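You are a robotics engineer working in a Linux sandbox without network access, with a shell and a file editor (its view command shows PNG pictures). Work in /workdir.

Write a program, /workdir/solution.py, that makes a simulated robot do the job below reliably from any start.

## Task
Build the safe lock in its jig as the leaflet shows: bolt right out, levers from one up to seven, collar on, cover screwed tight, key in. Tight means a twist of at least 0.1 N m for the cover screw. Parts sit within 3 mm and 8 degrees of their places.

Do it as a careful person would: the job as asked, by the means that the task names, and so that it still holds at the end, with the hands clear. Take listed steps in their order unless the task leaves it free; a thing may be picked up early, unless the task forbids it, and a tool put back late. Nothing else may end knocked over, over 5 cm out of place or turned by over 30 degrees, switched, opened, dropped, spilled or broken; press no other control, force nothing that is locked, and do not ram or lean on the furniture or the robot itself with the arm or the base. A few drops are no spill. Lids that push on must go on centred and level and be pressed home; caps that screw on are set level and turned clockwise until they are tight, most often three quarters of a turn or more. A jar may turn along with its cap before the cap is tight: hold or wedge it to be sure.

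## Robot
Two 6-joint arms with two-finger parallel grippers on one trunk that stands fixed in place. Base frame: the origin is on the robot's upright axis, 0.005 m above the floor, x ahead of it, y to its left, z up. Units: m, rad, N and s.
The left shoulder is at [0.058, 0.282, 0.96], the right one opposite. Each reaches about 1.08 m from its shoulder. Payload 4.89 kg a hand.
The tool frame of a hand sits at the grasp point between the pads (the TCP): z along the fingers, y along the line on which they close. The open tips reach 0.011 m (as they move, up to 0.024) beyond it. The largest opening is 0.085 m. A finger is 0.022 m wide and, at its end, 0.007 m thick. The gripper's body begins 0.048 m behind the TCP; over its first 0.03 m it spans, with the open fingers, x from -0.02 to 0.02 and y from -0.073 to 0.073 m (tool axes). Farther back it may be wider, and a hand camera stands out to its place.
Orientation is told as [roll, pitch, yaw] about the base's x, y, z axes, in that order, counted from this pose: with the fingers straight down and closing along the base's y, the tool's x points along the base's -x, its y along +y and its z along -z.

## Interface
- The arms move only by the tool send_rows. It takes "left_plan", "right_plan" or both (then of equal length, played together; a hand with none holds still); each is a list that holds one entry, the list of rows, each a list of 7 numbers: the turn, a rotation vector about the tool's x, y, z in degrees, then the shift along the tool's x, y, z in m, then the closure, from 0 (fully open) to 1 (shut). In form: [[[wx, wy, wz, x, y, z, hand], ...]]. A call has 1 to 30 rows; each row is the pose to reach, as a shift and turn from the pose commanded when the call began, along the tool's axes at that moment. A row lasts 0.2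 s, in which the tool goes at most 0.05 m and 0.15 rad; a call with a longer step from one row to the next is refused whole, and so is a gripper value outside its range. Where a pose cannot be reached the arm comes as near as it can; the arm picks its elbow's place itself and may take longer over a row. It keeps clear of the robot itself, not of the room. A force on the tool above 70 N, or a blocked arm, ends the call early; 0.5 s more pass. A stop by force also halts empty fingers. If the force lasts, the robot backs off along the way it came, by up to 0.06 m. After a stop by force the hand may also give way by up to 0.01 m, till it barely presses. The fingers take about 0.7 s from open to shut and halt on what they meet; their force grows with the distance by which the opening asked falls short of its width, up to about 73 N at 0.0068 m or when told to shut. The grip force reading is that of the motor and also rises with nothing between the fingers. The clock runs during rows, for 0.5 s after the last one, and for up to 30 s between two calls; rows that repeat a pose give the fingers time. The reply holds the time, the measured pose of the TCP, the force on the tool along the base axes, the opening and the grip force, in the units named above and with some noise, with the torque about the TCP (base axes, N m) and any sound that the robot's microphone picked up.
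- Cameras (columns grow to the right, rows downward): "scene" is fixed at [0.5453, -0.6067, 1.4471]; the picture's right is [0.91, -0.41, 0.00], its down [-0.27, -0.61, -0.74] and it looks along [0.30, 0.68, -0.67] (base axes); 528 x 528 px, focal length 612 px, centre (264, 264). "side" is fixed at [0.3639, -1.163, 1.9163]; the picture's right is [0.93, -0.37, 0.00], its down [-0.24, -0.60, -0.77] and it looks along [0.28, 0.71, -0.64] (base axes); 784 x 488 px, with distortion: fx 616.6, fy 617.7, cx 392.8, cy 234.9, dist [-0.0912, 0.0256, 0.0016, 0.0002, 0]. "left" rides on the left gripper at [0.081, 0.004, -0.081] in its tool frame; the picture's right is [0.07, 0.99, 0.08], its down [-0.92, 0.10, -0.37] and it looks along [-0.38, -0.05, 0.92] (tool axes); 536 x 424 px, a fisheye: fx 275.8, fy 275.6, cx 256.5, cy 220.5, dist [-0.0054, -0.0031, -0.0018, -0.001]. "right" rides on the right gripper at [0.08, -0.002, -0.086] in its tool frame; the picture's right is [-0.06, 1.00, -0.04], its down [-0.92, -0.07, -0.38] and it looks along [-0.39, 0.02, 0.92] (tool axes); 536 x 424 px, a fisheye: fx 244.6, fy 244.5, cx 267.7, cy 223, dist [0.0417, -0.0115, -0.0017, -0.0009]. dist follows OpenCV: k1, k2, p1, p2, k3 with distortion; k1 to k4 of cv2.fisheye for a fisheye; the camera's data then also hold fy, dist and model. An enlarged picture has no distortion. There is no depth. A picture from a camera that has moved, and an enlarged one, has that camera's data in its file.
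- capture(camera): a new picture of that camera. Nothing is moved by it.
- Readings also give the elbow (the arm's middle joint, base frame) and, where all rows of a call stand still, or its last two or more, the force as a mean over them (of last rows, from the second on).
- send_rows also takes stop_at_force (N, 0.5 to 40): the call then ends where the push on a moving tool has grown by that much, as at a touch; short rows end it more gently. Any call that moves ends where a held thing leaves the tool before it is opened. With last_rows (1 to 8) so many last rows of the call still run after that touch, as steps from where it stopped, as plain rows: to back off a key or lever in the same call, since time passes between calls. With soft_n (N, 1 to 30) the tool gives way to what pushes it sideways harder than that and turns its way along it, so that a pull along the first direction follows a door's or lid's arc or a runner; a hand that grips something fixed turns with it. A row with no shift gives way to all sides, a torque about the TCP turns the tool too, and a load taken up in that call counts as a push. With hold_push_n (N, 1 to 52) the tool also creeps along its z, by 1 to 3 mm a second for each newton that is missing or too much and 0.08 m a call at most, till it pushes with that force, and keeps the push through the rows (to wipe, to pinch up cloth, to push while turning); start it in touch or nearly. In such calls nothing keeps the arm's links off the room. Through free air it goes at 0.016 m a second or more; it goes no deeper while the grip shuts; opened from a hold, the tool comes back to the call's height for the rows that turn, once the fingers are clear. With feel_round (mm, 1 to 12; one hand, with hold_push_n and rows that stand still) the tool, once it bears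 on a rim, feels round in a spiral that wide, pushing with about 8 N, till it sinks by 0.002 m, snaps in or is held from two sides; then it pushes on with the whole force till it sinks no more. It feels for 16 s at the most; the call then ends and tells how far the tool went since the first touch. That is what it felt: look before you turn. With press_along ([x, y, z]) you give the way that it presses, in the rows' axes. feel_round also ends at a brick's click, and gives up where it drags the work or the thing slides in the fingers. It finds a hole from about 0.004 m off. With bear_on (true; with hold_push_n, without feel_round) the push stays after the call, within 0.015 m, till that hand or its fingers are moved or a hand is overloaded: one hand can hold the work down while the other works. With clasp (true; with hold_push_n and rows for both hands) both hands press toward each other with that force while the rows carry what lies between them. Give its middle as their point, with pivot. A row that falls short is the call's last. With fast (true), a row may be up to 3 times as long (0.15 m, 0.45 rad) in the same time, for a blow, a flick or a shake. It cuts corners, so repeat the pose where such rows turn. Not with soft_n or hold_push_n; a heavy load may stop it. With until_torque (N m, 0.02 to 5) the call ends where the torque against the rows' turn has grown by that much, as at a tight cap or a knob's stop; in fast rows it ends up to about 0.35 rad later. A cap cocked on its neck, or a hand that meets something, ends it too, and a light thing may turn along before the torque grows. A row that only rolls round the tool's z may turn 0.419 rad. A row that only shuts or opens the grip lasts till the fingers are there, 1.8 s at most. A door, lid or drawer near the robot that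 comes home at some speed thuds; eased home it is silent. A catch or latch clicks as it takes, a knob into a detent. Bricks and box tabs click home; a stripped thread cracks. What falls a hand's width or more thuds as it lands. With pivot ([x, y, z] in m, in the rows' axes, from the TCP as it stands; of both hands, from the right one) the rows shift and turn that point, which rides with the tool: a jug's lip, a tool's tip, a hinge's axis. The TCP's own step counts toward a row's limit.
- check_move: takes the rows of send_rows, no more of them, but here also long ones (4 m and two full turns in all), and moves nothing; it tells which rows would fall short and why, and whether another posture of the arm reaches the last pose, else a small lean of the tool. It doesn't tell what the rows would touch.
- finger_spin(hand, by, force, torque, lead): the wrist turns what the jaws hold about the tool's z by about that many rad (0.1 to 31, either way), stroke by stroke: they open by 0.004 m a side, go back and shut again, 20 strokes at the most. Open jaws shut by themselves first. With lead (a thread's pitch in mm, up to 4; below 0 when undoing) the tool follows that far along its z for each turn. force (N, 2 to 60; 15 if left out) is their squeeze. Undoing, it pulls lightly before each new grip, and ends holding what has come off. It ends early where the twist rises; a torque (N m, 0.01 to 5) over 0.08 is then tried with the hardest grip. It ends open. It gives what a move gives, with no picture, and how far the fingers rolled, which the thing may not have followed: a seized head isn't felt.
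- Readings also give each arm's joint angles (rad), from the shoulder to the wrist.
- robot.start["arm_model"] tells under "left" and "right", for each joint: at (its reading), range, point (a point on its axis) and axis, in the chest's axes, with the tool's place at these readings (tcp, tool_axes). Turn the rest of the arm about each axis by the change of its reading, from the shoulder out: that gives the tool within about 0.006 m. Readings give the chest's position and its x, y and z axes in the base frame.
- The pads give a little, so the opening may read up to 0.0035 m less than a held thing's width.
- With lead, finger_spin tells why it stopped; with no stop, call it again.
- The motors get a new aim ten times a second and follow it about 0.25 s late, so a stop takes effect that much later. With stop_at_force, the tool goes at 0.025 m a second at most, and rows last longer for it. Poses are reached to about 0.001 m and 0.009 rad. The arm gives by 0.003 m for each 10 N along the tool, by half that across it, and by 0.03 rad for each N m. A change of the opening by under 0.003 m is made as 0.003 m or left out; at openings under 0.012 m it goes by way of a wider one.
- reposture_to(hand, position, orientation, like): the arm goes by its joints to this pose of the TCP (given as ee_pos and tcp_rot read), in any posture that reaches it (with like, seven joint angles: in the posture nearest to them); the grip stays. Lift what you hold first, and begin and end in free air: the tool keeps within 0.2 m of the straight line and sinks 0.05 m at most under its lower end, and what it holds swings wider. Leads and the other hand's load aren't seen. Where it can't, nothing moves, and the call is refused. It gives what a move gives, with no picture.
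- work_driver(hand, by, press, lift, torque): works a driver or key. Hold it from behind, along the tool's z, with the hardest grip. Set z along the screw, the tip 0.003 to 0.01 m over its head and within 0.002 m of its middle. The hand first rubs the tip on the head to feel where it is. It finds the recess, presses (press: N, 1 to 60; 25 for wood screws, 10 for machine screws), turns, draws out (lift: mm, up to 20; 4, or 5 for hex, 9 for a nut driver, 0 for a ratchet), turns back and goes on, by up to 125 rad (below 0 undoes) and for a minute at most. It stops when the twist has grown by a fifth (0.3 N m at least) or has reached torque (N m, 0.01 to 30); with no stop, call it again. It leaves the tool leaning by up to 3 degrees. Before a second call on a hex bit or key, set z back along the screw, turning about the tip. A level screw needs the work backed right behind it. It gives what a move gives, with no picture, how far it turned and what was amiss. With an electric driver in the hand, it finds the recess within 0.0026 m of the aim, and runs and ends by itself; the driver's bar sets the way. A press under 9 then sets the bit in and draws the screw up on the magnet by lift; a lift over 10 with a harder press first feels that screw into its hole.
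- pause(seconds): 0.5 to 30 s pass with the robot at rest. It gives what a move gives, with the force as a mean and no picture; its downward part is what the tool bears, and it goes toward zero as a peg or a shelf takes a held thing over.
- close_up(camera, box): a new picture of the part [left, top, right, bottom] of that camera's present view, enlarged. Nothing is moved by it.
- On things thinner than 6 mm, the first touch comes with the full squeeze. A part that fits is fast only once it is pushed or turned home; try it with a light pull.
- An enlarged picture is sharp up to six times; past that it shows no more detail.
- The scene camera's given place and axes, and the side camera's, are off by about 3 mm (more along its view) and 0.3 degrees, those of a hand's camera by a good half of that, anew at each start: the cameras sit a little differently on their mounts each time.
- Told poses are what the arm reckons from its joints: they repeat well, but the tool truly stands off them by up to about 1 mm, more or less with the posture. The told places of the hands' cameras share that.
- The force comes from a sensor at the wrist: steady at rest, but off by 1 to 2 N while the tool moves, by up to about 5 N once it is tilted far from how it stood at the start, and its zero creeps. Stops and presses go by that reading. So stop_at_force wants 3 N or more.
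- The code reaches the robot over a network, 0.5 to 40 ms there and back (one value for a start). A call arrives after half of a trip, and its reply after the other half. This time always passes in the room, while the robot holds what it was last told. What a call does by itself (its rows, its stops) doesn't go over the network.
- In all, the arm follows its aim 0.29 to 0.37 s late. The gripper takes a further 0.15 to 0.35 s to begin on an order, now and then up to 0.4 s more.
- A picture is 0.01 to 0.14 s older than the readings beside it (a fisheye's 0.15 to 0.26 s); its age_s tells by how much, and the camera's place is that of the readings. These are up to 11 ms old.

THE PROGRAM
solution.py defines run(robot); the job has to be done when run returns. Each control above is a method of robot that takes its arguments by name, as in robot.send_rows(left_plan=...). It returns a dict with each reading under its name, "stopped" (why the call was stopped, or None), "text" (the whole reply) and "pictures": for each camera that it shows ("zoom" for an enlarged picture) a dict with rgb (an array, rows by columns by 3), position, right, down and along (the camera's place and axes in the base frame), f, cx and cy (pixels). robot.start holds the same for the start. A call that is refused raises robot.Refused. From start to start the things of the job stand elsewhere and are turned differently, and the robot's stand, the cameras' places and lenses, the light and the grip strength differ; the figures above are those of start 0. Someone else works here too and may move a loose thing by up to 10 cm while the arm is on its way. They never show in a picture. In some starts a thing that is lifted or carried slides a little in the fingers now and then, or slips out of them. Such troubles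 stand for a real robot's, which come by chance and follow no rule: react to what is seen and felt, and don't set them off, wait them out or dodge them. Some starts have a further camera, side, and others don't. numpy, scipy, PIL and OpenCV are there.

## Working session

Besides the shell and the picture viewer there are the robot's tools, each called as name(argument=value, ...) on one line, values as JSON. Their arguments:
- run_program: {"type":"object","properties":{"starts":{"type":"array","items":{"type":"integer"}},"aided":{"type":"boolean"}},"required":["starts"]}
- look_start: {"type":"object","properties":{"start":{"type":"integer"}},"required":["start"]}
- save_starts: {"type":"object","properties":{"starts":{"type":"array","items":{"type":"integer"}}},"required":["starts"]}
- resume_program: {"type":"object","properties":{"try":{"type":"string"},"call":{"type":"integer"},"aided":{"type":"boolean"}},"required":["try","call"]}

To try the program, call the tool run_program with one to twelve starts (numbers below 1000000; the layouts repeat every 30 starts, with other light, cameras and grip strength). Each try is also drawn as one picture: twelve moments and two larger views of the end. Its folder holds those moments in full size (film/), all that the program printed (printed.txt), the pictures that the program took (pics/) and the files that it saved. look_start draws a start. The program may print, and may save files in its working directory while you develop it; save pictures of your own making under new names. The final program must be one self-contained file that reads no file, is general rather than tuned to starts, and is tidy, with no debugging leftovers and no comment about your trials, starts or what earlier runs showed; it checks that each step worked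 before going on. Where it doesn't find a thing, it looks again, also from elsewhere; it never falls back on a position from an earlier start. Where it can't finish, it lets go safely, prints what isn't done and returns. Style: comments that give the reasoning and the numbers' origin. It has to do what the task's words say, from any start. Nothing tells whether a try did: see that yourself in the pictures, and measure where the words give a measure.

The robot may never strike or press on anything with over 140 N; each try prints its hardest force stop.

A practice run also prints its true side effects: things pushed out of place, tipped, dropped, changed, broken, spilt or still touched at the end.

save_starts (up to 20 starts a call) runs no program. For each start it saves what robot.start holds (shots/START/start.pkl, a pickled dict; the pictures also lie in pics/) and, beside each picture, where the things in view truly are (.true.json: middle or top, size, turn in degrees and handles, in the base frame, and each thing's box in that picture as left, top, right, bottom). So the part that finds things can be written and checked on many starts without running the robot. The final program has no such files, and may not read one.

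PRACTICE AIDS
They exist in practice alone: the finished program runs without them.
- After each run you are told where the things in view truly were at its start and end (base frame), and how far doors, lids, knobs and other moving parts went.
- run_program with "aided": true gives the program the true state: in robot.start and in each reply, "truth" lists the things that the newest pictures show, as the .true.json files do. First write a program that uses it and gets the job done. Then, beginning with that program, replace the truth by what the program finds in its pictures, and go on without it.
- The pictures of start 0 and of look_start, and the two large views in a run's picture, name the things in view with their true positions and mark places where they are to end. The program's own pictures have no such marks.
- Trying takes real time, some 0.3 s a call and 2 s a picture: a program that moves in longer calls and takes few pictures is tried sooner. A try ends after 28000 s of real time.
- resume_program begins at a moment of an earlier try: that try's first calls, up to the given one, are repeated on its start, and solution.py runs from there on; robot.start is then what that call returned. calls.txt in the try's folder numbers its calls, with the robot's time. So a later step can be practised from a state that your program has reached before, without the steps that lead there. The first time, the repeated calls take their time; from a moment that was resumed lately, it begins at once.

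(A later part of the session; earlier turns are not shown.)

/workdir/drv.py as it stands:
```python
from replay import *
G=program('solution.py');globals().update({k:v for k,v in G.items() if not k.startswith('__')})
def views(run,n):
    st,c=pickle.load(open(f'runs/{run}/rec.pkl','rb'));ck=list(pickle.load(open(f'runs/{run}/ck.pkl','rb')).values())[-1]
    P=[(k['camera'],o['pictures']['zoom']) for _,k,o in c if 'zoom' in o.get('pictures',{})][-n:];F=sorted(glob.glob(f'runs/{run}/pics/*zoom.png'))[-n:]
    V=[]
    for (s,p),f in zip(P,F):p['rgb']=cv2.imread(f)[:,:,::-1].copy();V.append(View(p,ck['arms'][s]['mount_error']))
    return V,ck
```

```bash
cd /workdir && cat src/h_finder.py src/f_find.py; cat w1.py
```

```text
# ---------------------------------------------------------------- finding the parts

# The ways in which a part can come to rest, as rotation vectors in degrees.
LIES = {"lever": ((0, 0), (180, 0)), "cover": ((0, 0), (180, 0)), "bolt": ((0, 0), (90, 0), (-90, 0), (180, 0)),
        "collar": ((0, 0), (90, 0)), "screw": ((78, 0), (180, 0), (0, 0)), "key": ((0, 90), (0, -90), (90, 0)),
        "driver": ((0, -83),), "block": ((0, 0),)}
SIDES = np.array([0, 120, -120]) * DEG  # the ways in which the camera faces to see a place from all round


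def leanings(thing, tilt):
    """Rotation vectors (degrees) that tilt a thing toward every side, about 16 degrees apart."""
    count = 1 if thing.round or thing.kind == "driver" else round(22 * np.sin(tilt * DEG))
    return [(tilt * np.sin(side), -tilt * np.cos(side)) for side in np.arange(count) * 2 * np.pi / count]


def ranked(scored):
    return sorted(scored, key=first_of, reverse=True)


class Finder(Bench):
    """Finding the lock's parts."""

    def survey(self):
        self.use(self.right)
        self.size_up_jig(self.find_jig())
        self.calibrate(measure_scale=True)
        self.list_parts()
        # The kit is laid out on both sides of the jig.
        self.find([self.block, self.cover, self.bolt], apply(self.jig.pose, (0.25, -0.07, 0)), 0.18)
        self.find([self.key], self.block.middle(), 0.1)
        self.find(self.screws, self.block.middle(), 0.06)
        self.find([*self.levers, self.collar], apply(self.jig.pose, (-0.24, -0.03, 0)), 0.145)
        self.tray.pose = shift(*self.collar.pose[:2, 3], self.top) @ turn(z=yaw_of(self.jig.pose))
        self.tray.known = True
        self.laid_out = [(part.shape, part.pose) for part in self.parts]
        for arm, x in ((self.left, -0.32), (self.right, 0), (self.right, 0.32)):
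            self.use(arm)
            spot = apply(self.jig.pose, (x, -0.06, BENCH_Z * self.unit))
            self.overviews.append(Overview(arm, spot, self.overlook(spot, Overview.HALF)))

    def list_parts(self):
        scale = self.scale
        self.tray, self.block = Thing("tray", tray_shape()), Thing("block", block_shape(scale))
        self.bolt = Thing("bolt", bolt_shape(scale), (*POST, FLOOR_Z), POST_TOP, ((0, 0, 0), (93, 0, 0)))
        stack = FLOOR_Z + TAIL + LEVER * np.arange(8)
        self.levers = [Thing(f"lever {k + 1}", lever_shape(scale), (*POST, stack[k]), POST_TOP, ((0, 0, 0), (30, 0, 0)))
                       for k in range(7)]
        self.collar = Thing("collar", collar_shape(scale), (*POST, stack[7]), POST_TOP)
        self.cover = Thing("cover", cover_shape(scale), (0, 0, 0), POST_TOP, ((*POST, 0), (*DOWEL, 0)))
        self.screws = [Thing(f"screw {k + 1}", screw_shape(scale), (*hole, COVER + HEAD - SCREW), COVER)
                       for k, hole in enumerate(SCREW_HOLES)]
        self.key = Thing("key", key_shape(scale), (*KEYHOLE, FLOOR_Z), ESCUTCHEON, ((0, 0, 0), (0, -11, 0)))
        self.parts = [self.bolt, *self.levers, self.collar, self.cover, *self.screws, self.key]
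        self.driver = Thing("driver", driver_shape(scale))
        self.things += [self.tray, self.block, self.driver, *self.parts]

    def find_lost(self, part):
        """Look for a part where the bench has changed for no known reason, and where the part was last."""
        accounted = self.laid_out + [(t.shape, t.pose) for t in self.others(part) if t.home is not None]
        accounted += [(t.shape, t.home) for t in self.things if t.home is not None]
        blots = []
        for overview in sorted(self.overviews, key=lambda overview: overview.arm is not self.arm):
            self.use(overview.arm)
            overview.compare(self.overlook(overview.spot, Overview.HALF))
            blots += overview.blots(accounted)
        dbg('NOTE blots', [(int(a), np.round(apply(inv(self.jig.pose), p)[:2] / MM)) for a, p in ranked(blots)[:6]])
        spot, *others = [place for _, place in ranked(blots)[:3]] + [part.middle()]
        part.astray = True
        self.find([part], spot, part.shape.radius + 0.05, others[::-1])

    def find(self, things, spot, half, other_spots=()):
        """Look for things around a spot, then from other sides, then all over the bench."""
        looks = [(spot, half, 0), *((place, 0.1, 0) for place in other_spots), (spot + (0.03, 0.03, 0), max(half, 0.14), 0)]
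        looks += [(place, 0.1, yaw) for place in (spot, *other_spots) for yaw in SIDES[1:]]
        looks += [(spot + (x, y, 0), 0.1, 0) for x, y in oblong(-0.08, 0.08, -0.08, 0.08)]
        bench = [apply(self.jig.pose, (x, y, 0)) for x in np.arange(-0.45, 0.5, 0.18) for y in (-0.18, 0.02)]
        looks += [(place, 0.12, 0) for place in sorted(bench, key=lambda place: norm(place - spot))]
        for count, (spot, half, yaw) in enumerate(looks):
            side = apply(inv(self.jig.pose), spot)[0]
            if abs(side) > 0.12:
                self.use(self.right if side > 0 else self.left)
            view = self.overlook(spot, half, yaw)
            for thing in things:
                if not thing.known:
                    thing.astray |= count > 1 and thing is not self.block
                    (self.spot_astray if thing.astray else self.spot)(thing, view, spot, 1.15 * half)
            if all(thing.known for thing in things):
                return
        raise Trouble("not found: " + ", ".join(thing.name for thing in things if not thing.known))

    def likely_poses(self, thing, lie, height, view, spot, half):
        """Scored guesses for a thing that is turned by `lie` (a rotation vector, degrees) and rests at a height (mm)."""
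        key = thing.kind, lie, height
        if key not in view.memo:
            lying = turn(*np.multiply(lie, DEG))
            lying = raised(lying, self.top + height * self.unit - thing.heights(lying).min())
            coarse = 1 if lie in LIES[thing.kind] else 1.6
            cell = coarse * {"lever": 0.8, "key": 0.8, "collar": 0.6, "screw": 0.5}.get(thing.kind, 1.3) * MM
            yaws = np.arange(0, 360, coarse * (10 if thing.round else 3)) * DEG
            if thing is self.block:  # screwed down in line with the jig
                yaws = yaw_of(self.jig.pose) + np.arange(-12, 13) * DEG
            elif thing.round and not any(lie):
                yaws = [0.0]
            count = 12 if coarse == 1 and (thing.kind == "lever" or thing.round) else 3
            view.memo[key] = search(thing.shape, lying, view, spot, half, yaws, count, cell)
        return [(score, pose) for score, pose in view.memo[key]
                if score > (0.1 if thing.astray else 0.2) and self.is_vacant(thing, pose)]

    def socket_poses(self, thing):
        """The poses in which the key or a screw may stand in the block."""
        foot, yaws = {"key": (6.3, (0, 180, 90, 270)), "screw": (19.2, (0,))}.get(thing.kind, (0, ()))
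        poses = [self.block.pose @ shift(*np.array([end * x, y, foot]) * self.unit) @ turn(z=yaw * DEG)
                 for end in (1, -1) for x, y in SOCKETS for yaw in yaws]
        return [pose for pose in poses if self.is_vacant(thing, pose)]

    def berths(self, thing):
        """The poses in which a thing may stick in something. The key's socket hides its bit, but takes it only one way."""
        sockets = [thing.home] if thing is self.key and thing.home is not None else self.socket_poses(thing)
        return [*sockets, raised(self.jig.pose @ thing.seat, thing.proud)]

    def is_vacant(self, thing, pose):
        """False if a like thing or the key is there. Levers may lie on each other; their marks tell them apart."""
        return (thing.kind == "lever" and thing.astray) or not any(
            t.kind in (thing.kind, "key") and norm((t.middle() - thing.middle(pose))[:2]) < 0.012 for t in self.others())

    def spot(self, thing, view, spot, half):
        """Look for a thing as it is laid out: take the best guess that is clearly seen and is the right lever."""
        guesses = self.socket_poses(thing)
        if not guesses:
            height = RAIL if thing.kind in ("lever", "collar") else 0
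            guesses = [pose for _, pose in self.likely_poses(thing, LIES[thing.kind][0], height, view, spot, half)
                       if self.room_around(thing, pose) > -6 * MM]
        spread = spread_of(3, 0.7, {"lever": 6, "key": 2, "driver": 3}.get(thing.kind, 0.3), 4)
        best = SEEN
        for guess in guesses:
            pose, support = refine(thing.shape, guess, view, spread, hiders=self.hiders(thing, guess))
            if support > best and self.bears_its_mark(thing, view, pose):
                thing.pose, best = pose, support + 0.06  # a later guess has to be clearly better
        if best > SEEN:
            self.take_note(thing, view)

    def guesses_for(self, thing, leaning, count, view, spot, half):
        """The likeliest poses of a thing that lies on one of its faces, or that leans, at any height.

        Each tilt gets its share of them, because a flat thing seen edge on fits any straight line.
        """
        groups, heights = [[lie] for lie in LIES[thing.kind]], (0, 10, 20, 30, 42)
        if leaning:
            groups, heights = [leanings(thing, tilt) for tilt in range(18, 170, 16)], (4, 17, 30)
        found = [[guess for lie in lies for height in heights
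                  for guess in self.likely_poses(thing, lie, height, view, spot, half)] for lies in groups]
        return [pose for guesses in found for _, pose in ranked(guesses)[:count // len(found)]]

    def spot_astray(self, thing, view, spot, half):
        """Look for a thing that may lie anyhow: first on one of its faces, then leaning in any way."""
        view.explain(self.scene(thing))
        guesses = self.berths(thing)
        if thing.pose is not None:
            guesses.append(thing.pose)
        for leaning in (False, True):
            guesses += self.guesses_for(thing, leaning, 50, view, spot, half)
            if self.follow_up(thing, view, ranked(self.judge(thing, guess, view) for guess in guesses)):
                return
            guesses = []

    def scene(self, thing):
        return [(t.shape, t.pose) for t in self.others(thing)]

    def room_around(self, thing, pose):
        """How far a thing would be from touching anything known (below 0: how deep in it)."""
        points = apply(pose, thing.shape.points[::3])
        return min(points[:, 2].min() - self.top,
                   *(shape.distance(apply(inv(place), points)).min() for shape, place in self.scene(thing)))

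    def credit(self, thing, pose):
        """1, or down to 0.7 for a pose at which the bench still looks as it did before the thing got away."""
        if thing.home is None or norm(thing.middle(pose) - thing.middle(thing.home)) < thing.shape.radius:
            return 1.0
        points = apply(pose, thing.shape.points[::3])
        return min(1.0, 0.7 + max(overview.share_changed(points) for overview in self.overviews))

    def judge(self, thing, guess, *views):
        """Fit a guess to pictures. Returns the evidence for it (0 if it cannot be) and its pose."""
        hiders, pose = self.hiders(thing, guess), guess
        for reach in (4 * MM, 2 * MM):
            pose, _ = refine(thing.shape, pose, views[0], spread_of(3, 6, 12, 5), reach, hiders, more_views=views[1:])
        berthed = any(np.all(np.less(apart(pose, berth), (4 * MM, 0.15))) for berth in self.berths(thing))
        # One picture tells the height only to some millimetres.
        possible = berthed or self.room_around(thing, pose) > -(3 if views[1:] else 6) * MM
        if not (possible and self.is_vacant(thing, pose) and any(self.bears_its_mark(thing, v, pose) for v in views)):
            return 0.0, pose
        evidence = sorted(view.evidence_for(thing.shape, pose, hiders, berthed and thing.kind == "lever") for view in views)
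        return np.mean(evidence[-2:]) * self.credit(thing, pose), pose  # it may be hidden from one side

    def follow_up(self, thing, view, fits):
        """Look at the best fits of one picture from other sides: that tells their height, and whether they are real."""
        enough = 1.1 * SEEN  # chance matches in clutter reach about SEEN
        leads = [pose for evidence, pose in fits if evidence > 0.78 * enough]
        dbg('leads', ['%.2f' % f[0] for f in fits[:5]])
        sides = [yaw for yaw in SIDES if turn(z=yaw)[:3, 0] @ view.pose[:3, 1] < 0.5]
        half = thing.shape.radius + 0.03
        for _ in range(2):
            if not leads:
                break
            place = thing.middle(leads[0])
            sight = direction(place - place_of(view.pose))
            near = [pose for pose in leads if norm(np.cross(thing.middle(pose) - place, sight)) < 0.03]
            leads = [pose for pose in leads if not any(pose is other for other in near)]
            views = [self.overlook(place, half, yaw, slant=0.3) for yaw in sides]
            for other in views:
                other.explain(self.scene(thing))
            guesses = [shift(*depth * MM * sight) @ lead for lead in near[:6] for depth in (0, 7, -7, 14, -14)]
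            guesses += [pose for other in views for pose in self.guesses_for(thing, False, 8, other, place, 0.025)]
            evidence, pose = ranked(self.judge(thing, guess, *views, view) for guess in guesses)[0]
            dbg('astray', thing.name, len(leads), len(near), 'sup %.2f' % evidence, pstr(pose), 'credit %.2f room %.1f' % (self.credit(thing, pose), self.room_around(thing, pose) / MM))
            if evidence > enough:
                thing.pose = pose
                self.take_note(thing, views[-1])
                return True
        return False

    def take_note(self, thing, view):
        thing.known = True
        if thing.kind == "lever" and thing.belly is None:
            thing.belly = measure_belly(view, thing.pose, self.scale)
            thing.shape = lever_shape(self.scale, thing.belly)

    def bears_its_mark(self, thing, view, pose):
        """A lever's number and colour must be more like its own in the jig's legend than like any other.

        The right number differs by up to about 0.15, a blank by about 1. Its back has the colour but no number.
        """
        if thing.kind != "lever":
            return True
        facing = pose[:3, 2] @ direction(place_of(view.pose) - place_of(pose))
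        mark = Mark(view, pose @ shift(14.6 * self.unit, 0, LEVER * self.unit * (facing > 0)), 12 * self.unit)
        legend = self.legend[self.arm]
        own = legend[self.levers.index(thing)]
        if facing < -0.25:
            return mark.contrast < 0.25 * own.contrast and mark.tint_mismatch(own) < 0.5
        return facing > 0.25 and mark.mismatch(own) < 0.45 and min(legend, key=mark.mismatch) is own
# ---------------------------------------------------------------- finding things in pictures

def refine(shape, pose, view, spread, reach=2.5 * MM, hiders=(), axes=np.eye(4), more_views=()):
    """The best pose near the given one, and its support. spread: three shifts and three turns, in axes."""
    centre = axes.copy()
    centre[:3, 3] = apply(pose, shape.points.mean(axis=0))
    from_centre = inv(centre) @ pose
    x, support = adjust(shape, [view, *more_views], lambda x: centre @ nudge(x) @ from_centre, spread, reach, hiders)
    return centre @ nudge(x) @ from_centre, support


def best_fit(shape, guesses, view, spread, enough=2.0, **options):
    """Refine the guesses in turn, until one has enough support."""
    best = None, -1.0
    for guess in guesses:
        fit = refine(shape, guess, view, spread, **options)
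        if fit[1] > best[1] + 0.02:  # between equal fits the earlier guess is the likelier
            best = fit
        if best[1] > enough:
            break
    return best


def spread_of(sideways, height, tilt, yaw):
    """How far a pose may be off, from mm and degrees."""
    return np.array([sideways * MM, sideways * MM, height * MM, tilt * DEG, tilt * DEG, yaw * DEG])


def edge_directions(view, grid, height):
    """The picture seen from above on a level plane, as edge strength times exp(2i * edge direction)."""
    pixels = view.pixels(np.dstack([grid, np.full(grid.shape[:2], height)]))
    top_view = cv2.GaussianBlur(view.colours(pixels), (0, 0), 0.7)
    along_x, along_y = np.gradient(top_view, axis=(0, 1))
    slope = along_y - 1j * along_x
    faint = (1.2 * view.grain + 0.025 * top_view.mean(axis=2)) ** 2  # grain of the sensor and of the wood
    field = (slope ** 2).sum(axis=2) / ((abs(slope) ** 2).sum(axis=2) + 3 * faint)
    return field * view.frames(pixels) * view.is_unexplained(pixels)


def search(shape, lying, view, middle, half, yaws, count, cell):
    """Likely poses of a shape that lies as in `lying`, but shifted and turned anywhere in a square."""
    centre = apply(lying, shape.points.mean(axis=0))
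    lying = shift(*-centre[:2]) @ lying
    points, tangents = shape.edges_from(apply(inv(lying), (0.001, 0.002, centre[2] + 2)))
    points, tangents = apply(lying, points), tangents @ lying[:3, :3].T
    level = np.flatnonzero(abs(tangents[:, 2]) < 0.9)
    level = level[::len(level) // 160 + 1]
    points, directions = points[level], np.arctan2(tangents[level, 1], tangents[level, 0])

    # Edges at different heights are looked up in top views of their own, which undoes the parallax.
    size, rim = int(2 * half / cell), int(shape.radius / cell) + 2
    ticks = (np.arange(size + 2 * rim) - rim) * cell - half
    grid = np.dstack(np.meshgrid(middle[0] + ticks, middle[1] + ticks, indexing="ij"))
    layers = np.round(points[:, 2] / (3 * cell)).astype(int)
    agreement = view.memo.setdefault((*middle[:2], size, rim, cell), {})  # in percent, for 12 directions
    for layer in set(layers) - set(agreement):
        field = edge_directions(view, grid, 3 * cell * layer)
        agreement[layer] = [(100 * field * np.exp(-2j * np.pi * k / 12)).real.astype(np.int16) for k in range(12)]

    best, best_yaw = np.zeros((size, size), np.int16), np.zeros((size, size))
    for yaw in yaws:
        cells = np.round(apply(turn(z=yaw), points)[:, :2] / cell).astype(int) + rim
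        bins = np.round((directions + yaw) * 12 / np.pi).astype(int) % 12
        score = np.zeros_like(best)
        for (i, j), layer, k in zip(cells.tolist(), layers.tolist(), bins.tolist()):
            score += agreement[layer][k][i:i + size, j:j + size]
        best_yaw[score > best] = yaw
        best = np.maximum(best, score)

    found, gap = [], max(3, rim // 3)
    for _ in range(count):
        i, j = np.unravel_index(best.argmax(), best.shape)
        pose = shift(*grid[i + rim, j + rim]) @ turn(z=best_yaw[i, j]) @ lying
        found.append((best[i, j] / 100 / len(points), pose))
        best[max(0, i - gap):i + gap, max(0, j - gap):j + gap] = 0
    return found


class Overview:
    """A stretch of the bench as it looked at first. The same picture, taken again, shows where a lost part is."""

    HALF = 0.2

    def __init__(self, arm, spot, view):
        self.arm, self.spot, self.first = arm, spot, view
        ticks = np.arange(-1.1 * self.HALF, 1.1 * self.HALF, MM)
        self.grid = spot + np.stack(np.meshgrid(ticks, ticks, 0, indexing="ij"), axis=-1)[:, :, 0]
        self.changed = np.zeros(self.grid.shape[:2], bool)

    def compare(self, view):
        """Mark the millimetre cells with an edge that was not there before. Soft shadows make none."""
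        edges = []
        for picture in (self.first, view):
            top_view = cv2.GaussianBlur(picture.colours(picture.pixels(self.grid)), (0, 0), 1.0)
            edges.append(np.sqrt(np.square(np.gradient(top_view, axis=(0, 1))).sum(axis=(0, 3))))
        before, now = edges
        self.changed = now > 1.3 * cv2.dilate(before, np.ones((3, 3))) + 2.5 * np.median(before)
        self.changed[self.changed] = view.shows(self.grid[self.changed])

    def blots(self, accounted):
        """The sizes (mm2) and places of the changes that none of the (shape, pose) pairs accounts for."""
        odd = self.changed.copy()
        for shape, pose in accounted:
            odd[odd] = ~shape.hides(apply(inv(pose), self.grid[odd]), place_of(inv(pose) @ self.first.pose), 4 * MM)
        labels = cv2.connectedComponents(cv2.dilate(odd.astype(np.uint8), np.ones((9, 9))))[1][odd]
        return [(size, self.grid[odd][labels == k].mean(axis=0)) for k, size in enumerate(np.bincount(labels)) if size > 30]

    def share_changed(self, points):
        """The share of the points that are seen against changed cells."""
        eye = place_of(self.first.pose)
        shadows = eye + (points - eye) * ((self.spot - eye)[2] / (points - eye)[:, 2:])
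        cells = np.rint((shadows - self.grid[0, 0])[:, :2] / MM).astype(int)
        cells = cells[np.all((cells >= 0) & (cells < len(self.grid)), axis=1)]
        return self.changed[cells[:, 0], cells[:, 1]].sum() / len(points)


class Mark:
    """A numbered mark whose middle lies at a pose: its digit's pattern and contrast, and its ground colour."""

    def __init__(self, view, pose, digit_height):
        across, up = np.meshgrid(np.linspace(-0.52, 0.52, 16), np.linspace(-0.62, 0.62, 20))
        patch = view.colours(view.pixels(apply(pose, np.dstack([across, up, 0 * up]) * digit_height)))
        ground = np.median(np.r_[patch[:, 0], patch[:, -1]], axis=0)
        pattern = cv2.GaussianBlur(norm(patch - ground, axis=2), (0, 0), 0.8).ravel()
        self.pattern, self.contrast = direction(pattern - pattern.mean()), pattern.std()
        self.ground = np.log(np.maximum(ground, 0) + 20)

    def tint_mismatch(self, other):
        tint = self.ground - other.ground
        return norm(tint - 0.8 * tint.mean())

    def mismatch(self, other):
        """About 0 for the same digit on the same colour. Colour counts little, as paints and exposures differ."""
        return 1 - self.pattern @ other.pattern + 0.15 * self.tint_mismatch(other)


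def measure_belly(view, pose, scale):
    """How far a lever's belly stands out (mm): where the brass ends, going outwards."""
    bellies = np.arange(-1, 7.5, 0.1)
    x, y = np.meshgrid(np.linspace(27, 42, 20), -LEVER_SIDE - bellies)
    profile = view.colours(view.pixels(apply(pose, np.dstack([x, y, 0 * x + LEVER]) * scale * MM))).mean(axis=1)
    slope = norm(np.gradient(profile, axis=0), axis=1)
    peaks = np.flatnonzero((slope >= np.roll(slope, 1)) & (slope >= np.roll(slope, -1)) & (slope >= 0.5 * slope.max()))
    return float(np.clip(bellies[peaks[0]], 0.2, 7))


from drv import *
out=[]
for r in sorted(sum([glob.glob('runs/'+a) for a in sys.argv[1:]],[])):
    try:st,C=pickle.load(open(r+'/rec.pkl','rb'));ck=list(pickle.load(open(r+'/ck.pkl','rb')).values())[-1]
    except:continue
    top=ck['things']['jig']['pose'][2,3]+BENCH_Z*ck['scale']*MM
    class R:start=st
    best=(9,)
    for s in('left','right'):
        a=Arm(R,s)
        for i,(n,k,o) in enumerate(C):
            if s+'_plan' in k and s+'_ee_pos' in o:
                a.read(o);p=a.pose
                if p[2,2]<-.95:continue
                w=place_of(p)-a.hand_length*p[:3,2];h=a.posture(p)[2];l=direction(np.cross(p[:3,2],[-np.sin(h),np.cos(h),0]));e=w-a.wrist_link*l
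                best=min(best,(round(e[2]-top,3),round(w[2]-top,3),round(e[0],2),i+1,s[0],round(a.posture(p)[1],2),o[s+'_joint angles'][6]))
    out.append((best,r[5:]))
for o in sorted(out)[:14]:print(*o[0],o[1])
print(a.hand_length,a.wrist_link,a.roll_limit)
```

```bash
cd /workdir && cat src/z_dev.py src/x_drop.py build.sh stress.sh resume.py; ls runs | tail -30
```

```text
# ================= practice harness (not part of the final program) =================
import pickle,time,traceback,sys
np.set_printoptions(suppress=True,precision=2,linewidth=200,legacy='1.25')
_LOG=[];_FITS=[];_ROB=[None];_JOB=[];_DRAW=[]
def dbg(*a):
    r=_ROB[0];_LOG.append('[%d %.0fs] '%(r.n,r.clock)+' '.join(str(x) for x in a))
def pstr(p): return '(%.1f %.1f %.1f y%.1f t%.1f)'%(*place_of(p)*1e3,yaw_of(p)/DEG,tilt_of(p)/DEG) if p is not None else 'None'
class Rec:
    def __init__(s,r): s.r=r;s.start=r.start;s.Refused=r.Refused;s.calls=[];s.n=0;s.clock=0;s.truth={}
    def __getattr__(s,name):
        def f(**kw):
            try:o=getattr(s.r,name)(**kw)
            except s.Refused as e:
                s.n+=1;s.calls.append((name,kw,{'refused':str(e)}));dbg('REFUSED',e);raise
            s.n+=1;s.clock=o.get('clock',s.clock)
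            s.calls.append((name,kw,{k:({c:{a:b for a,b in p.items() if a!='rgb'} for c,p in v.items()} if k=='pictures' else v) for k,v in o.items()}))
            if o.get('pictures') and o.get('truth'):s.truth=o['truth']
            odd=[l for l in o['text'].split('\n') if not l.startswith(('left','right','chest','clock','taken','stops so far')) and 'of its own' not in l and 'as much as was asked' not in l]
            if odd:dbg('   !!',name,odd)
            if s.n>(400 if '_ALL' in globals() else 2500):raise RuntimeError('too many calls')
            return o
        return f
_bf=best_fit
def best_fit(shape,guesses,view,spread,*a,**k):
    guesses=list(guesses);t=time.time();r=_bf(shape,guesses,view,spread,*a,**k)
    if r[0] is None:return r
    who=sys._getframe(1).f_code.co_name
    _FITS.append(_ROB[0].n)
    _DRAW.append((_ROB[0].n,who,view.edges_of(shape,r[0],k.get('hiders',()))[1],r[0],view.pose))
    d=apart(r[0],guesses[0]);dbg('  fit#%d'%(len(_FITS)-1),who,'sup %.2f'%r[1],pstr(r[0]),'moved %.1fmm %.1fdeg'%(d[0]*1e3,d[1]/DEG));return r
_spot=Finder.spot
def _sp(self,thing,view,*a):
    t=time.time();_spot(self,thing,view,*a)
    if thing.known:
        dbg('spotted',thing.name,thing.belly,'%.1fs'%(time.time()-t));best_fit(thing.shape,[thing.pose],view,spread_of(.01,.01,.01,.01),hiders=self.hiders(thing))
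    else:dbg('not spotted',thing.name,'%.1fs'%(time.time()-t))
Finder.spot=_sp
_spa=Finder.spot_astray
def _sa(self,thing,view,*a):
    t=time.time();_spa(self,thing,view,*a);dbg('NOTE astray',thing.name,thing.known,'%.1fs'%(time.time()-t),_vs(self,thing) if thing.known else '')
Finder.spot_astray=_sa
_tn=Finder.take_note
def _t(self,thing,view):
    _tn(self,thing,view)
    if thing.astray:best_fit(thing.shape,[thing.pose],view,spread_of(.01,.01,.01,.01),hiders=self.hiders(thing))
Finder.take_note=_t
def _vs(j,thing):
    name={'lever':'red white green yellow blue orange black'.split()[int(thing.name[-1])-1]+' marked' if thing.kind=='lever' else '','screw':'cover screw','cover':'lock cover'}.get(thing.kind,thing.kind)
    P=thing.shape.points;c=apply(thing.pose,(P.min(0)+P.max(0))/2)
    T=sorted([x for x in _ROB[0].truth if name in x['name']],key=lambda x:norm(x['centre']-c))
    return 'err %s yaw %.0f/%.0f tilt %.0f/%.0f'%(np.round((c-T[0]['centre'])*1e3,1),yaw_of(thing.pose)/DEG,T[0]['yaw'],tilt_of(thing.pose)/DEG,T[0]['tilt']) if T else 'no truth'
def _tr(j,name='cover screw'):
    j.arm.look()
    return [(round(t['centre'][2]*1e3),t['yaw']) for t in _ROB[0].truth if name in t['name']]
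_init=Bench.__init__
def _in(self,r):_init(self,r);_JOB.append(self)
Bench.__init__=_in
_CK={}
def _state(j):
    return dict(n=_ROB[0].n+(_RESUME[1]['n'] if '_RESUME' in globals() else 0),scale=j.scale,arm=j.arm.side,arms={a.side:dict(mount_error=a.mount_error,case=a.case,aim=a.aim,pose=a.pose,opening=a.opening,width=a.width,force=a.force,torque=a.torque) for a in(j.left,j.right)},
      laid={t.name:p for t,(s,p) in zip(j.parts,j.laid_out)},ov=[(o.arm.side,o.spot,o.first.lens,o.first.hiders[0][1]) for o in j.overviews],
      legend={a.side:[vars(m) for m in l] for a,l in j.legend.items()},things={t.name:dict(pose=t.pose,known=t.known,belly=t.belly,seated=t.seated,astray=t.astray,home=t.home,in_hand=t.in_hand,width=t.width,tight=t.tight) for t in j.things})
def _mk(d):
    m=Mark.__new__(Mark);vars(m).update(d if isinstance(d,dict) else dict(pattern=d[0],ground=d[1],contrast=50));return m
def _restore(j):
    s=_RESUME[1];j.scale=s['scale'];j.jig.shape=jig_shape(j.scale);j.list_parts();j.arm=getattr(j,s['arm'])
    for k,v in s['arms'].items():vars(getattr(j,k)).update(v)
    j.legend={getattr(j,k):[_mk(m) for m in v] for k,v in s['legend'].items()}
    for t in j.things:
        vars(t).update(s['things'].get(t.name,{}))
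        if t.in_hand is not None:j.arm.load=t
        if t.belly is not None:t.shape=lever_shape(j.scale,t.belly)
    j.laid_out=[(t.shape,s['laid'][t.name]) for t in j.parts]
    j.overviews=[Overview(getattr(j,a),sp,View(l,getattr(j,a).mount_error,[(hand_shape(.085,1.),h)])) for a,sp,l,h in s['ov']]
_fit=Fitter.fit
def _f(self,part):
    if '_RESUME' in globals() and part.seated:return
    _CK[part.name]=_state(self);dbg('=====',part.name);_fit(self,part);_CK['after '+part.name]=_state(self)
Fitter.fit=_f
if '_RESUME' in globals():Finder.survey=_restore
_run=run
def run(robot):
    r=_ROB[0]=Rec(robot)
    if "_ALL" in globals():_RESUME[:]=min(_ALL,key=lambda s:abs(s[2]-robot.start['clock']))
    if "_RESUME" in globals():r.start=_RESUME[0]
    try:_run(r)
    except BaseException:
        dbg(traceback.format_exc()[-900:]);print(repr(sys.exc_info()[1]))
    dbg('END scale',_JOB[0].scale)
    if type(robot).__name__!='Replay':
        open('log.txt','w').write('\n'.join(_LOG)+'\n');pickle.dump((r.start,r.calls),open('rec.pkl','wb'));pickle.dump(_DRAW,open('fits.pkl','wb'));pickle.dump(_CK,open('ck.pkl','wb'))

# ---- practice: open the fingers somewhere on the way, to exercise the recovery
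import time as _time
_DROP=dict(p=0.5,kinds=None,over_case=0.35,stop_after='collar',budget=2400)
_RNG=[];_DONE=set();_T0=_time.time()
_put_in=Fitter.put_in
def _maybe_drop(self,part,goal):
    if not _RNG:_RNG.append(np.random.default_rng(int(self.robot.start['pictures']['scene']['rgb'].sum())+int(_T0)))
    g=_RNG[0]
    if part.name in _DONE:return
    _DONE.add(part.name)
    K=_DROP['kinds'] or {}
    if g.random()>K.get(part.name,K.get(part.kind,_DROP['p'])):return
    arm=self.arm;follow=arm.follow
    def cut(poses,rest=0,**o):
        del arm.follow
        near=[k for k,p in enumerate(poses) if norm((place_of(p)-place_of(poses[-1]))[:2])<0.05]
        k=int(g.choice(near)) if g.random()<(_DROP['over_case'] if part.kind in('lever','collar') else .2) else int(g.choice([k for k,p in enumerate(poses) if k==0 or part.kind not in('lever','collar') or norm((place_of(p)-place_of(self.jig.pose))[:2])>0.08]))
        follow(poses[:k+1]);shut=arm.opening;arm.load=None
        arm.opening=max(0.0125,part.width+0.006);follow([arm.aim@nudge(g.normal(size=6)*[.002,.002,0,.03,.03,.03])],rest=3);arm.grip(shut);arm.load=part
        dbg('NOTE PRACTICE DROP',part.name,k,len(poses));raise Slipped
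    arm.follow=cut;self.travel(goal)
def _pi(self,part):
    c,place=self.best_seat(self.arm,part,part.in_hand,part.width,spare=0.002)
    if place is not None:_maybe_drop(self,part,raised(self.jig.pose@place,part.entry+4*MM)@inv(part.in_hand))
    _put_in(self,part)
Fitter.put_in=_pi
_stroke=Builder.stroke
def _st(self,screw,driver):
    h,a=self.plan_stroke(self.arm,driver.in_hand,screw)
    if a:_maybe_drop(self,driver,h)
    _stroke(self,screw,driver)
Builder.stroke=_st
_fit0=Fitter.fit
def _f0(self,part):
    _fit0(self,part)
    if part.name==_DROP['stop_after']:raise RuntimeError('practice stop')
Fitter.fit=_f0
_ov=Bench.overlook
def _o(self,*a,**k):
    if _time.time()-_T0>_DROP['budget']:raise RuntimeError('practice budget')
    return _ov(self,*a,**k)
Bench.overlook=_o
#!/bin/bash
cd /workdir; cat src/[a-w]_*.py src/z_dev.py > solution.py; python3 -m py_compile solution.py
#!/bin/bash
# ./stress.sh "p=.5,stop_after='collar'"
cd /workdir; (cat src/[a-w]_*.py src/x_drop.py; echo "_DROP.update($1)"; cat src/z_dev.py) > solution.py; python3 -m py_compile solution.py
"""python3 resume.py RUN:checkpoint|callno ... [extra.py]: builds solution.py to go on from any of these moments"""
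import sys,pickle,base64,glob,zlib,os,copy
from replay import *
def snap(A,B):
    run=glob.glob('/workdir/runs/'+A)[0];st=pickle.load(open(run+'/rec.pkl','rb'))[0]
    if B.isdigit():
        f='%s/ck%s.pkl'%(run,B)
        if not os.path.exists(f):
            G=program(run+'/solution.py');G.get('_DROP',{}).update(budget=1e9)
            drops=[l for l in open(run+'/log.txt') if 'PRACTICE DROP' in l]
            def md(self,part,goal):
                R=G['_ROB'][0];n=[int(l[1:].split()[0]) for l in drops if 0<int(l[1:].split()[0])-R.n<=4]
                if n:
                    while R.n<n[0]:self.arm.read(R.send_rows())
                    self.arm.aim=self.arm.pose;raise G['Slipped']
            G['_maybe_drop']=md
            for cls,name in(('Fitter','pick'),('Finder','find_lost')):
                def h(self,*a,o=getattr(G[cls],name)):
                    if G['_ROB'][0].n>=int(B):pickle.dump(dict(G['_state'](self),laid={t.name:p for t,(s,p) in zip(self.parts,self.laid_out)},ov=[(o.arm.side,o.spot,o.first.lens,o.first.hiders[0][1]) for o in self.overviews]),open(f,'wb'));raise End('snapshot')
                    return o(self,*a)
                setattr(G[cls],name,h)
            G['run'](Replay(run))
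        ck=pickle.load(open(f,'rb'))
    else:ck=pickle.load(open(run+'/ck.pkl','rb'))[B]
    for c,p in st['pictures'].items():p['rgb']=p['rgb']*0
    clock=[c[2]['clock'] for c in pickle.load(open(run+'/rec.pkl','rb'))[1][:ck['n']] if 'clock' in c[2]][-1];print(A,'call',ck['n'],clock);return st,ck,clock
S=[snap(*a.split(':')) for a in sys.argv[1:] if ':' in a]
src=''.join(open(f).read() for f in sorted(glob.glob('/workdir/src/[a-w]_*.py'))+[a for a in sys.argv[1:] if ':' not in a])
src+='\nimport pickle,base64,zlib\n_ALL=pickle.loads(zlib.decompress(base64.b64decode(%r)));_RESUME=[]\n'%base64.b64encode(zlib.compress(pickle.dumps(S)))+open('/workdir/src/z_dev.py').read()
open('/workdir/solution.py','w').write(src);compile(src,'s','exec')
035_start104
035_start105
035_start106
035_start107
035_start108
035_start109
035_start91
035_start93
035_start95
035_start98
035_start99
036_start91
037_start98
038_start66
039_start64
040_start67
041_start67
042_start120
042_start121
042_start122
042_start123
042_start125
042_start126
042_start127
042_start130
042_start131
042_start132
042_start133
042_start137
043_start137
```

```bash
cd /workdir && python3 w1.py '042_*' '03[2-5]_*'; grep -h "grip driver" runs/042_*/log.txt runs/03[2-5]_*/log.txt | cut -c1-150 | head -60
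```

```text
0.067 0.149 0.53 939 r 2.84 -2.834 034_start67
0.076 0.15 0.61 733 r -2.66 2.663 042_start130
0.077 0.162 0.62 525 r 2.97 -2.967 042_start137
0.081 0.159 0.62 729 r -2.86 2.859 035_start108
0.082 0.145 0.43 709 r -2.36 2.358 035_start99
0.088 0.168 0.61 492 r 2.98 -2.983 035_start107
0.092 0.172 0.61 302 r 3.01 -3.009 034_start64
0.093 0.17 0.61 552 r 2.91 -2.909 035_start105
0.094 0.174 0.62 314 r 2.99 -2.995 035_start103
0.097 0.175 0.53 631 r 2.93 -2.934 042_start122
0.098 0.174 0.57 487 r 2.78 -2.784 035_start109
0.101 0.176 0.53 411 r 2.81 -2.81 042_start127
0.102 0.175 0.64 259 r 2.75 -2.749 035_start98
0.102 0.182 0.49 441 l -3.01 -3.011 042_start125
0.24198002 0.09993806281965045 3.05433
[257 414s] grip driver right cost -1.2 {'point': array([-11.  ,   0.  ,  70.92]), 'yaw': 3.142, 'width': 0.034, 'pitch': 1.047, 'opening': 0.044, 'cos
[283 454s] grip driver right cost -1.2 {'point': array([-11.  ,   0.  ,  68.17]), 'yaw': 3.142, 'width': 0.033, 'pitch': 1.047, 'opening': 0.043, 'cos
[315 515s] grip driver right cost 26.4 {'point': array([-5.87,  0.  , 70.31]), 'width': 0.033, 'pitch': -0.14, 'probe': 0.004, 'pinch': 1, 'opening': 
[331 560s] grip driver right cost 0.9 {'point': array([-8.  ,  0.  , 68.17]), 'yaw': 3.142, 'width': 0.033, 'pitch': 0.768, 'opening': 0.043, 'cost': 
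[397 755s] grip driver right cost -1.2 {'point': array([-11.  ,   0.  ,  68.92]), 'yaw': 3.142, 'width': 0.033, 'pitch': 1.047, 'opening': 0.043, 'cos
[626 1220s] grip driver right cost -1.2 {'point': array([-11.  ,   0.  ,  68.92]), 'yaw': 3.142, 'width': 0.033, 'pitch': 1.047, 'opening': 0.043, 'co
[392 709s] grip driver right cost -1.2 {'point': array([-11.  ,   0.  ,  70.95]), 'yaw': 3.142, 'width': 0.034, 'pitch': 1.047, 'opening': 0.044, 'cos
[983 1770s] grip driver right cost -1.2 {'point': array([-11.  ,   0.  ,  70.95]), 'yaw': 3.142, 'width': 0.034, 'pitch': 1.047, 'opening': 0.044, 'co
[325 517s] grip driver right cost -1.2 {'point': array([-11. ,   0. ,  71.2]), 'yaw': 3.142, 'width': 0.035, 'pitch': 1.047, 'opening': 0.045, 'cost':
[356 579s] grip driver right cost 1.0 {'point': array([-8. ,  0. , 71.2]), 'yaw': 3.142, 'width': 0.035, 'pitch': 1.047, 'opening': 0.041, 'cost': 0.0
[536 916s] grip driver right cost 0.8 {'point': array([-11. ,   0. ,  71.2]), 'yaw': 3.142, 'width': 0.035, 'pitch': 1.047, 'opening': 0.045, 'cost': 
[992 1744s] grip driver right cost -0.2 {'point': array([-11. ,   0. ,  71.2]), 'yaw': 3.142, 'width': 0.035, 'pitch': 1.047, 'opening': 0.045, 'cost'
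[406 785s] grip driver right cost -1.2 {'point': array([-11.  ,   0.  ,  70.38]), 'yaw': 3.142, 'width': 0.034, 'pitch': 1.047, 'opening': 0.044, 'cos
[371 688s] grip driver right cost -1.2 {'point': array([-11.  ,   0.  ,  71.35]), 'yaw': 3.142, 'width': 0.035, 'pitch': 1.047, 'opening': 0.045, 'cos
[737 1401s] grip driver right cost -1.2 {'point': array([-11.  ,   0.  ,  71.35]), 'yaw': 3.142, 'width': 0.035, 'pitch': 1.047, 'opening': 0.045, 'co
[700 1495s] grip driver right cost -1.2 {'point': array([-11.  ,   0.  ,  66.51]), 'yaw': 3.142, 'width': 0.032, 'pitch': 1.047, 'opening': 0.042, 'co
[731 1556s] grip driver right cost 138.7 {'point': array([-5.73,  0.  , 68.61]), 'width': 0.032, 'pitch': -0.279, 'offset': 0.003, 'probe': 0.004, 'pi
[741 1574s] grip driver right cost 142.2 {'point': array([-5.73,  0.  , 68.61]), 'width': 0.032, 'pitch': -0.279, 'probe': 0.004, 'pinch': 1, 'opening
[750 1584s] grip driver right cost 144.7 {'point': array([-5.73,  0.  , 68.62]), 'width': 0.032, 'pitch': -0.279, 'offset': -0.003, 'probe': 0.004, 'p
[760 1595s] grip driver right cost 148.3 {'point': array([-5.73,  0.  , 68.62]), 'width': 0.032, 'pitch': -0.419, 'offset': 0.003, 'probe': 0.004, 'pi
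[770 1606s] grip driver right cost 151.0 {'point': array([-5.73,  0.  , 68.61]), 'width': 0.032, 'pitch': -0.419, 'offset': -0.003, 'probe': 0.004, 'p
[780 1618s] grip driver right cost 152.1 {'point': array([-5.73,  0.  , 68.61]), 'width': 0.032, 'pitch': -0.419, 'probe': 0.004, 'pinch': 1, 'opening
[789 1629s] grip driver right cost 155.4 {'point': array([-5.73,  0.  , 68.61]), 'width': 0.032, 'pitch': -0.279, 'offset': 0.003, 'probe': 0.004, 'pi
[799 1640s] grip driver right cost 157.9 {'point': array([-5.73,  0.  , 68.61]), 'width': 0.032, 'pitch': -0.279, 'probe': 0.004, 'pinch': 1, 'opening
[808 1651s] grip driver right cost 160.9 {'point': array([-5.73,  0.  , 68.61]), 'width': 0.032, 'pitch': -0.279, 'offset': -0.003, 'probe': 0.004, 'p
[818 1661s] grip driver right cost 162.9 {'point': array([-5.73,  0.  , 68.62]), 'width': 0.032, 'pitch': -0.419, 'probe': 0.004, 'pinch': 1, 'opening
[827 1672s] grip driver right cost 165.0 {'point': array([-5.73,  0.  , 68.61]), 'width': 0.032, 'pitch': -0.419, 'offset': 0.003, 'probe': 0.004, 'pi
[837 1683s] grip driver right cost 167.9 {'point': array([-5.73,  0.  , 68.61]), 'width': 0.032, 'pitch': -0.419, 'offset': -0.003, 'probe': 0.004, 'p
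[847 1694s] grip driver right cost 169.0 {'point': array([-5.73,  0.  , 68.61]), 'width': 0.032, 'pitch': -0.279, 'offset': 0.003, 'probe': 0.004, 'pi
[857 1706s] grip driver right cost 173.2 {'point': array([-5.73,  0.  , 68.62]), 'width': 0.032, 'pitch': -0.279, 'probe': 0.004, 'pinch': 1, 'opening
[866 1716s] grip driver right cost 173.7 {'point': array([-5.73,  0.  , 68.62]), 'width': 0.032, 'pitch': -0.279, 'offset': -0.003, 'probe': 0.004, 'p
[876 1727s] grip driver right cost 178.0 {'point': array([-5.73,  0.  , 68.62]), 'width': 0.032, 'pitch': -0.419, 'probe': 0.004, 'pinch': 1, 'opening
[885 1738s] grip driver right cost 180.5 {'point': array([-5.73,  0.  , 68.62]), 'width': 0.032, 'pitch': -0.419, 'offset': 0.003, 'probe': 0.004, 'pi
[895 1748s] grip driver right cost 182.3 {'point': array([-5.73,  0.  , 68.62]), 'width': 0.032, 'pitch': -0.419, 'offset': -0.003, 'probe': 0.004, 'p
[905 1760s] grip driver right cost 184.5 {'point': array([-5.73,  0.  , 68.61]), 'width': 0.032, 'pitch': -0.279, 'offset': 0.003, 'probe': 0.004, 'pi
[915 1772s] grip driver right cost 187.7 {'point': array([-5.73,  0.  , 68.61]), 'width': 0.032, 'pitch': -0.279, 'probe': 0.004, 'pinch': 1, 'opening
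[924 1782s] grip driver right cost 189.6 {'point': array([-5.73,  0.  , 68.61]), 'width': 0.032, 'pitch': -0.279, 'offset': -0.003, 'probe': 0.004, 'p
[934 1793s] grip driver right cost 194.1 {'point': array([-5.73,  0.  , 68.62]), 'width': 0.032, 'pitch': -0.419, 'offset': 0.003, 'probe': 0.004, 'pi
[944 1805s] grip driver right cost 196.5 {'point': array([-5.73,  0.  , 68.62]), 'width': 0.032, 'pitch': -0.419, 'offset': -0.003, 'probe': 0.004, 'p
[954 1816s] grip driver right cost 198.8 {'point': array([-5.73,  0.  , 68.62]), 'width': 0.032, 'pitch': -0.419, 'probe': 0.004, 'pinch': 1, 'opening
[963 1827s] grip driver right cost 200.0 {'point': array([-5.73,  0.  , 68.62]), 'width': 0.032, 'pitch': -0.279, 'offset': 0.003, 'probe': 0.004, 'pi
[973 1839s] grip driver right cost 202.9 {'point': array([-5.73,  0.  , 68.62]), 'width': 0.032, 'pitch': -0.279, 'probe': 0.004, 'pinch': 1, 'opening
[982 1849s] grip driver right cost 204.7 {'point': array([-5.73,  0.  , 68.62]), 'width': 0.032, 'pitch': -0.279, 'offset': -0.003, 'probe': 0.004, 'p
[992 1859s] grip driver right cost 208.3 {'point': array([-5.73,  0.  , 68.62]), 'width': 0.032, 'pitch': -0.419, 'offset': 0.003, 'probe': 0.004, 'pi
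[1002 1871s] grip driver right cost 211.7 {'point': array([-5.73,  0.  , 68.62]), 'width': 0.032, 'pitch': -0.419, 'offset': -0.003, 'probe': 0.004, '
[1012 1882s] grip driver right cost 213.7 {'point': array([-5.73,  0.  , 68.63]), 'width': 0.032, 'pitch': -0.419, 'probe': 0.004, 'pinch': 1, 'openin
[1021 1893s] grip driver right cost 216.4 {'point': array([-5.73,  0.  , 68.62]), 'width': 0.032, 'pitch': -0.279, 'offset': 0.003, 'probe': 0.004, 'p
[1031 1905s] grip driver right cost 216.2 {'point': array([-5.73,  0.  , 68.63]), 'width': 0.032, 'pitch': -0.279, 'probe': 0.004, 'pinch': 1, 'openin
[1040 1915s] grip driver right cost 219.9 {'point': array([-5.73,  0.  , 68.63]), 'width': 0.032, 'pitch': -0.279, 'offset': -0.003, 'probe': 0.004, '
[1050 1926s] grip driver right cost 223.5 {'point': array([-5.73,  0.  , 68.63]), 'width': 0.032, 'pitch': -0.419, 'probe': 0.004, 'pinch': 1, 'openin
[1059 1936s] grip driver right cost 226.3 {'point': array([-5.73,  0.  , 68.63]), 'width': 0.032, 'pitch': -0.419, 'offset': 0.003, 'probe': 0.004, 'p
[1069 1947s] grip driver right cost 228.2 {'point': array([-5.73,  0.  , 68.63]), 'width': 0.032, 'pitch': -0.419, 'offset': -0.003, 'probe': 0.004, '
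[1079 1959s] grip driver right cost 230.3 {'point': array([-5.73,  0.  , 68.62]), 'width': 0.032, 'pitch': -0.279, 'offset': 0.003, 'probe': 0.004, 'p
[1089 1970s] grip driver right cost 233.2 {'point': array([-5.73,  0.  , 68.63]), 'width': 0.032, 'pitch': -0.279, 'probe': 0.004, 'pinch': 1, 'openin
[1098 1981s] grip driver right cost 236.3 {'point': array([-5.73,  0.  , 68.64]), 'width': 0.032, 'pitch': -0.279, 'offset': -0.003, 'probe': 0.004, '
[1108 1991s] grip driver right cost 238.4 {'point': array([-5.73,  0.  , 68.64]), 'width': 0.032, 'pitch': -0.419, 'probe': 0.004, 'pinch': 1, 'openin
[1117 2002s] grip driver right cost 240.6 {'point': array([-5.73,  0.  , 68.63]), 'width': 0.032, 'pitch': -0.419, 'offset': 0.003, 'probe': 0.004, 'p
[1127 2013s] grip driver right cost 242.1 {'point': array([-5.73,  0.  , 68.61]), 'width': 0.032, 'pitch': -0.419, 'offset': -0.003, 'probe': 0.004, '
[1137 2024s] grip driver right cost 245.6 {'point': array([-5.73,  0.  , 68.62]), 'width': 0.032, 'pitch': -0.279, 'offset': 0.003, 'probe': 0.004, 'p
[1147 2036s] grip driver right cost 248.4 {'point': array([-5.73,  0.  , 68.63]), 'width': 0.032, 'pitch': -0.279, 'probe': 0.004, 'pinch': 1, 'openin
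```

```bash
cd /workdir && cat drv.py st.py
```

```text
from replay import *
G=program('solution.py');globals().update({k:v for k,v in G.items() if not k.startswith('__')})
def views(run,n):
    st,c=pickle.load(open(f'runs/{run}/rec.pkl','rb'));ck=list(pickle.load(open(f'runs/{run}/ck.pkl','rb')).values())[-1]
    P=[(k['camera'],o['pictures']['zoom']) for _,k,o in c if 'zoom' in o.get('pictures',{})][-n:];F=sorted(glob.glob(f'runs/{run}/pics/*zoom.png'))[-n:]
    V=[]
    for (s,p),f in zip(P,F):p['rgb']=cv2.imread(f)[:,:,::-1].copy();V.append(View(p,ck['arms'][s]['mount_error']))
    return V,ck
"""python3 st.py RUNGLOB: compact stroke log (tip depth in>end)"""
import sys,glob,re
for r in sorted(glob.glob('/workdir/runs/'+sys.argv[1])):
    o=[];n=0;held=''
    for l in open(r+'/log.txt'):
        f=lambda s:[float(x) for x in re.findall(r'-?\d+\.?\d*',s)];v=f(l.split(']',1)[-1])
        if 'stroke in' in l:a=v[2];n+=1;held='%.0f,%.0f'%(v[-3],v[-1]);ang=v[6]
        elif 'stroke end' in l and len(sys.argv)>2:o.append('%.1f>%.1f'%(-a,-v[2]))
        elif 'wring' in l:o.append('w%.2f'%v[0])
        elif 'eased' in l:o.append('e%.2f'%v[0])
        elif 'stroke free' in l:o.append('free%.2f Fz%.0f n=%dx%d held(%s)|'%(v[0],v[3],n,ang,held));n=0
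        elif 'NOTE' in l and ('retake' in l or 'driver' in l):o.append('<'+re.sub(' +',' ',l.strip())+'>')
    print(r.split('/')[-1],*o)
```

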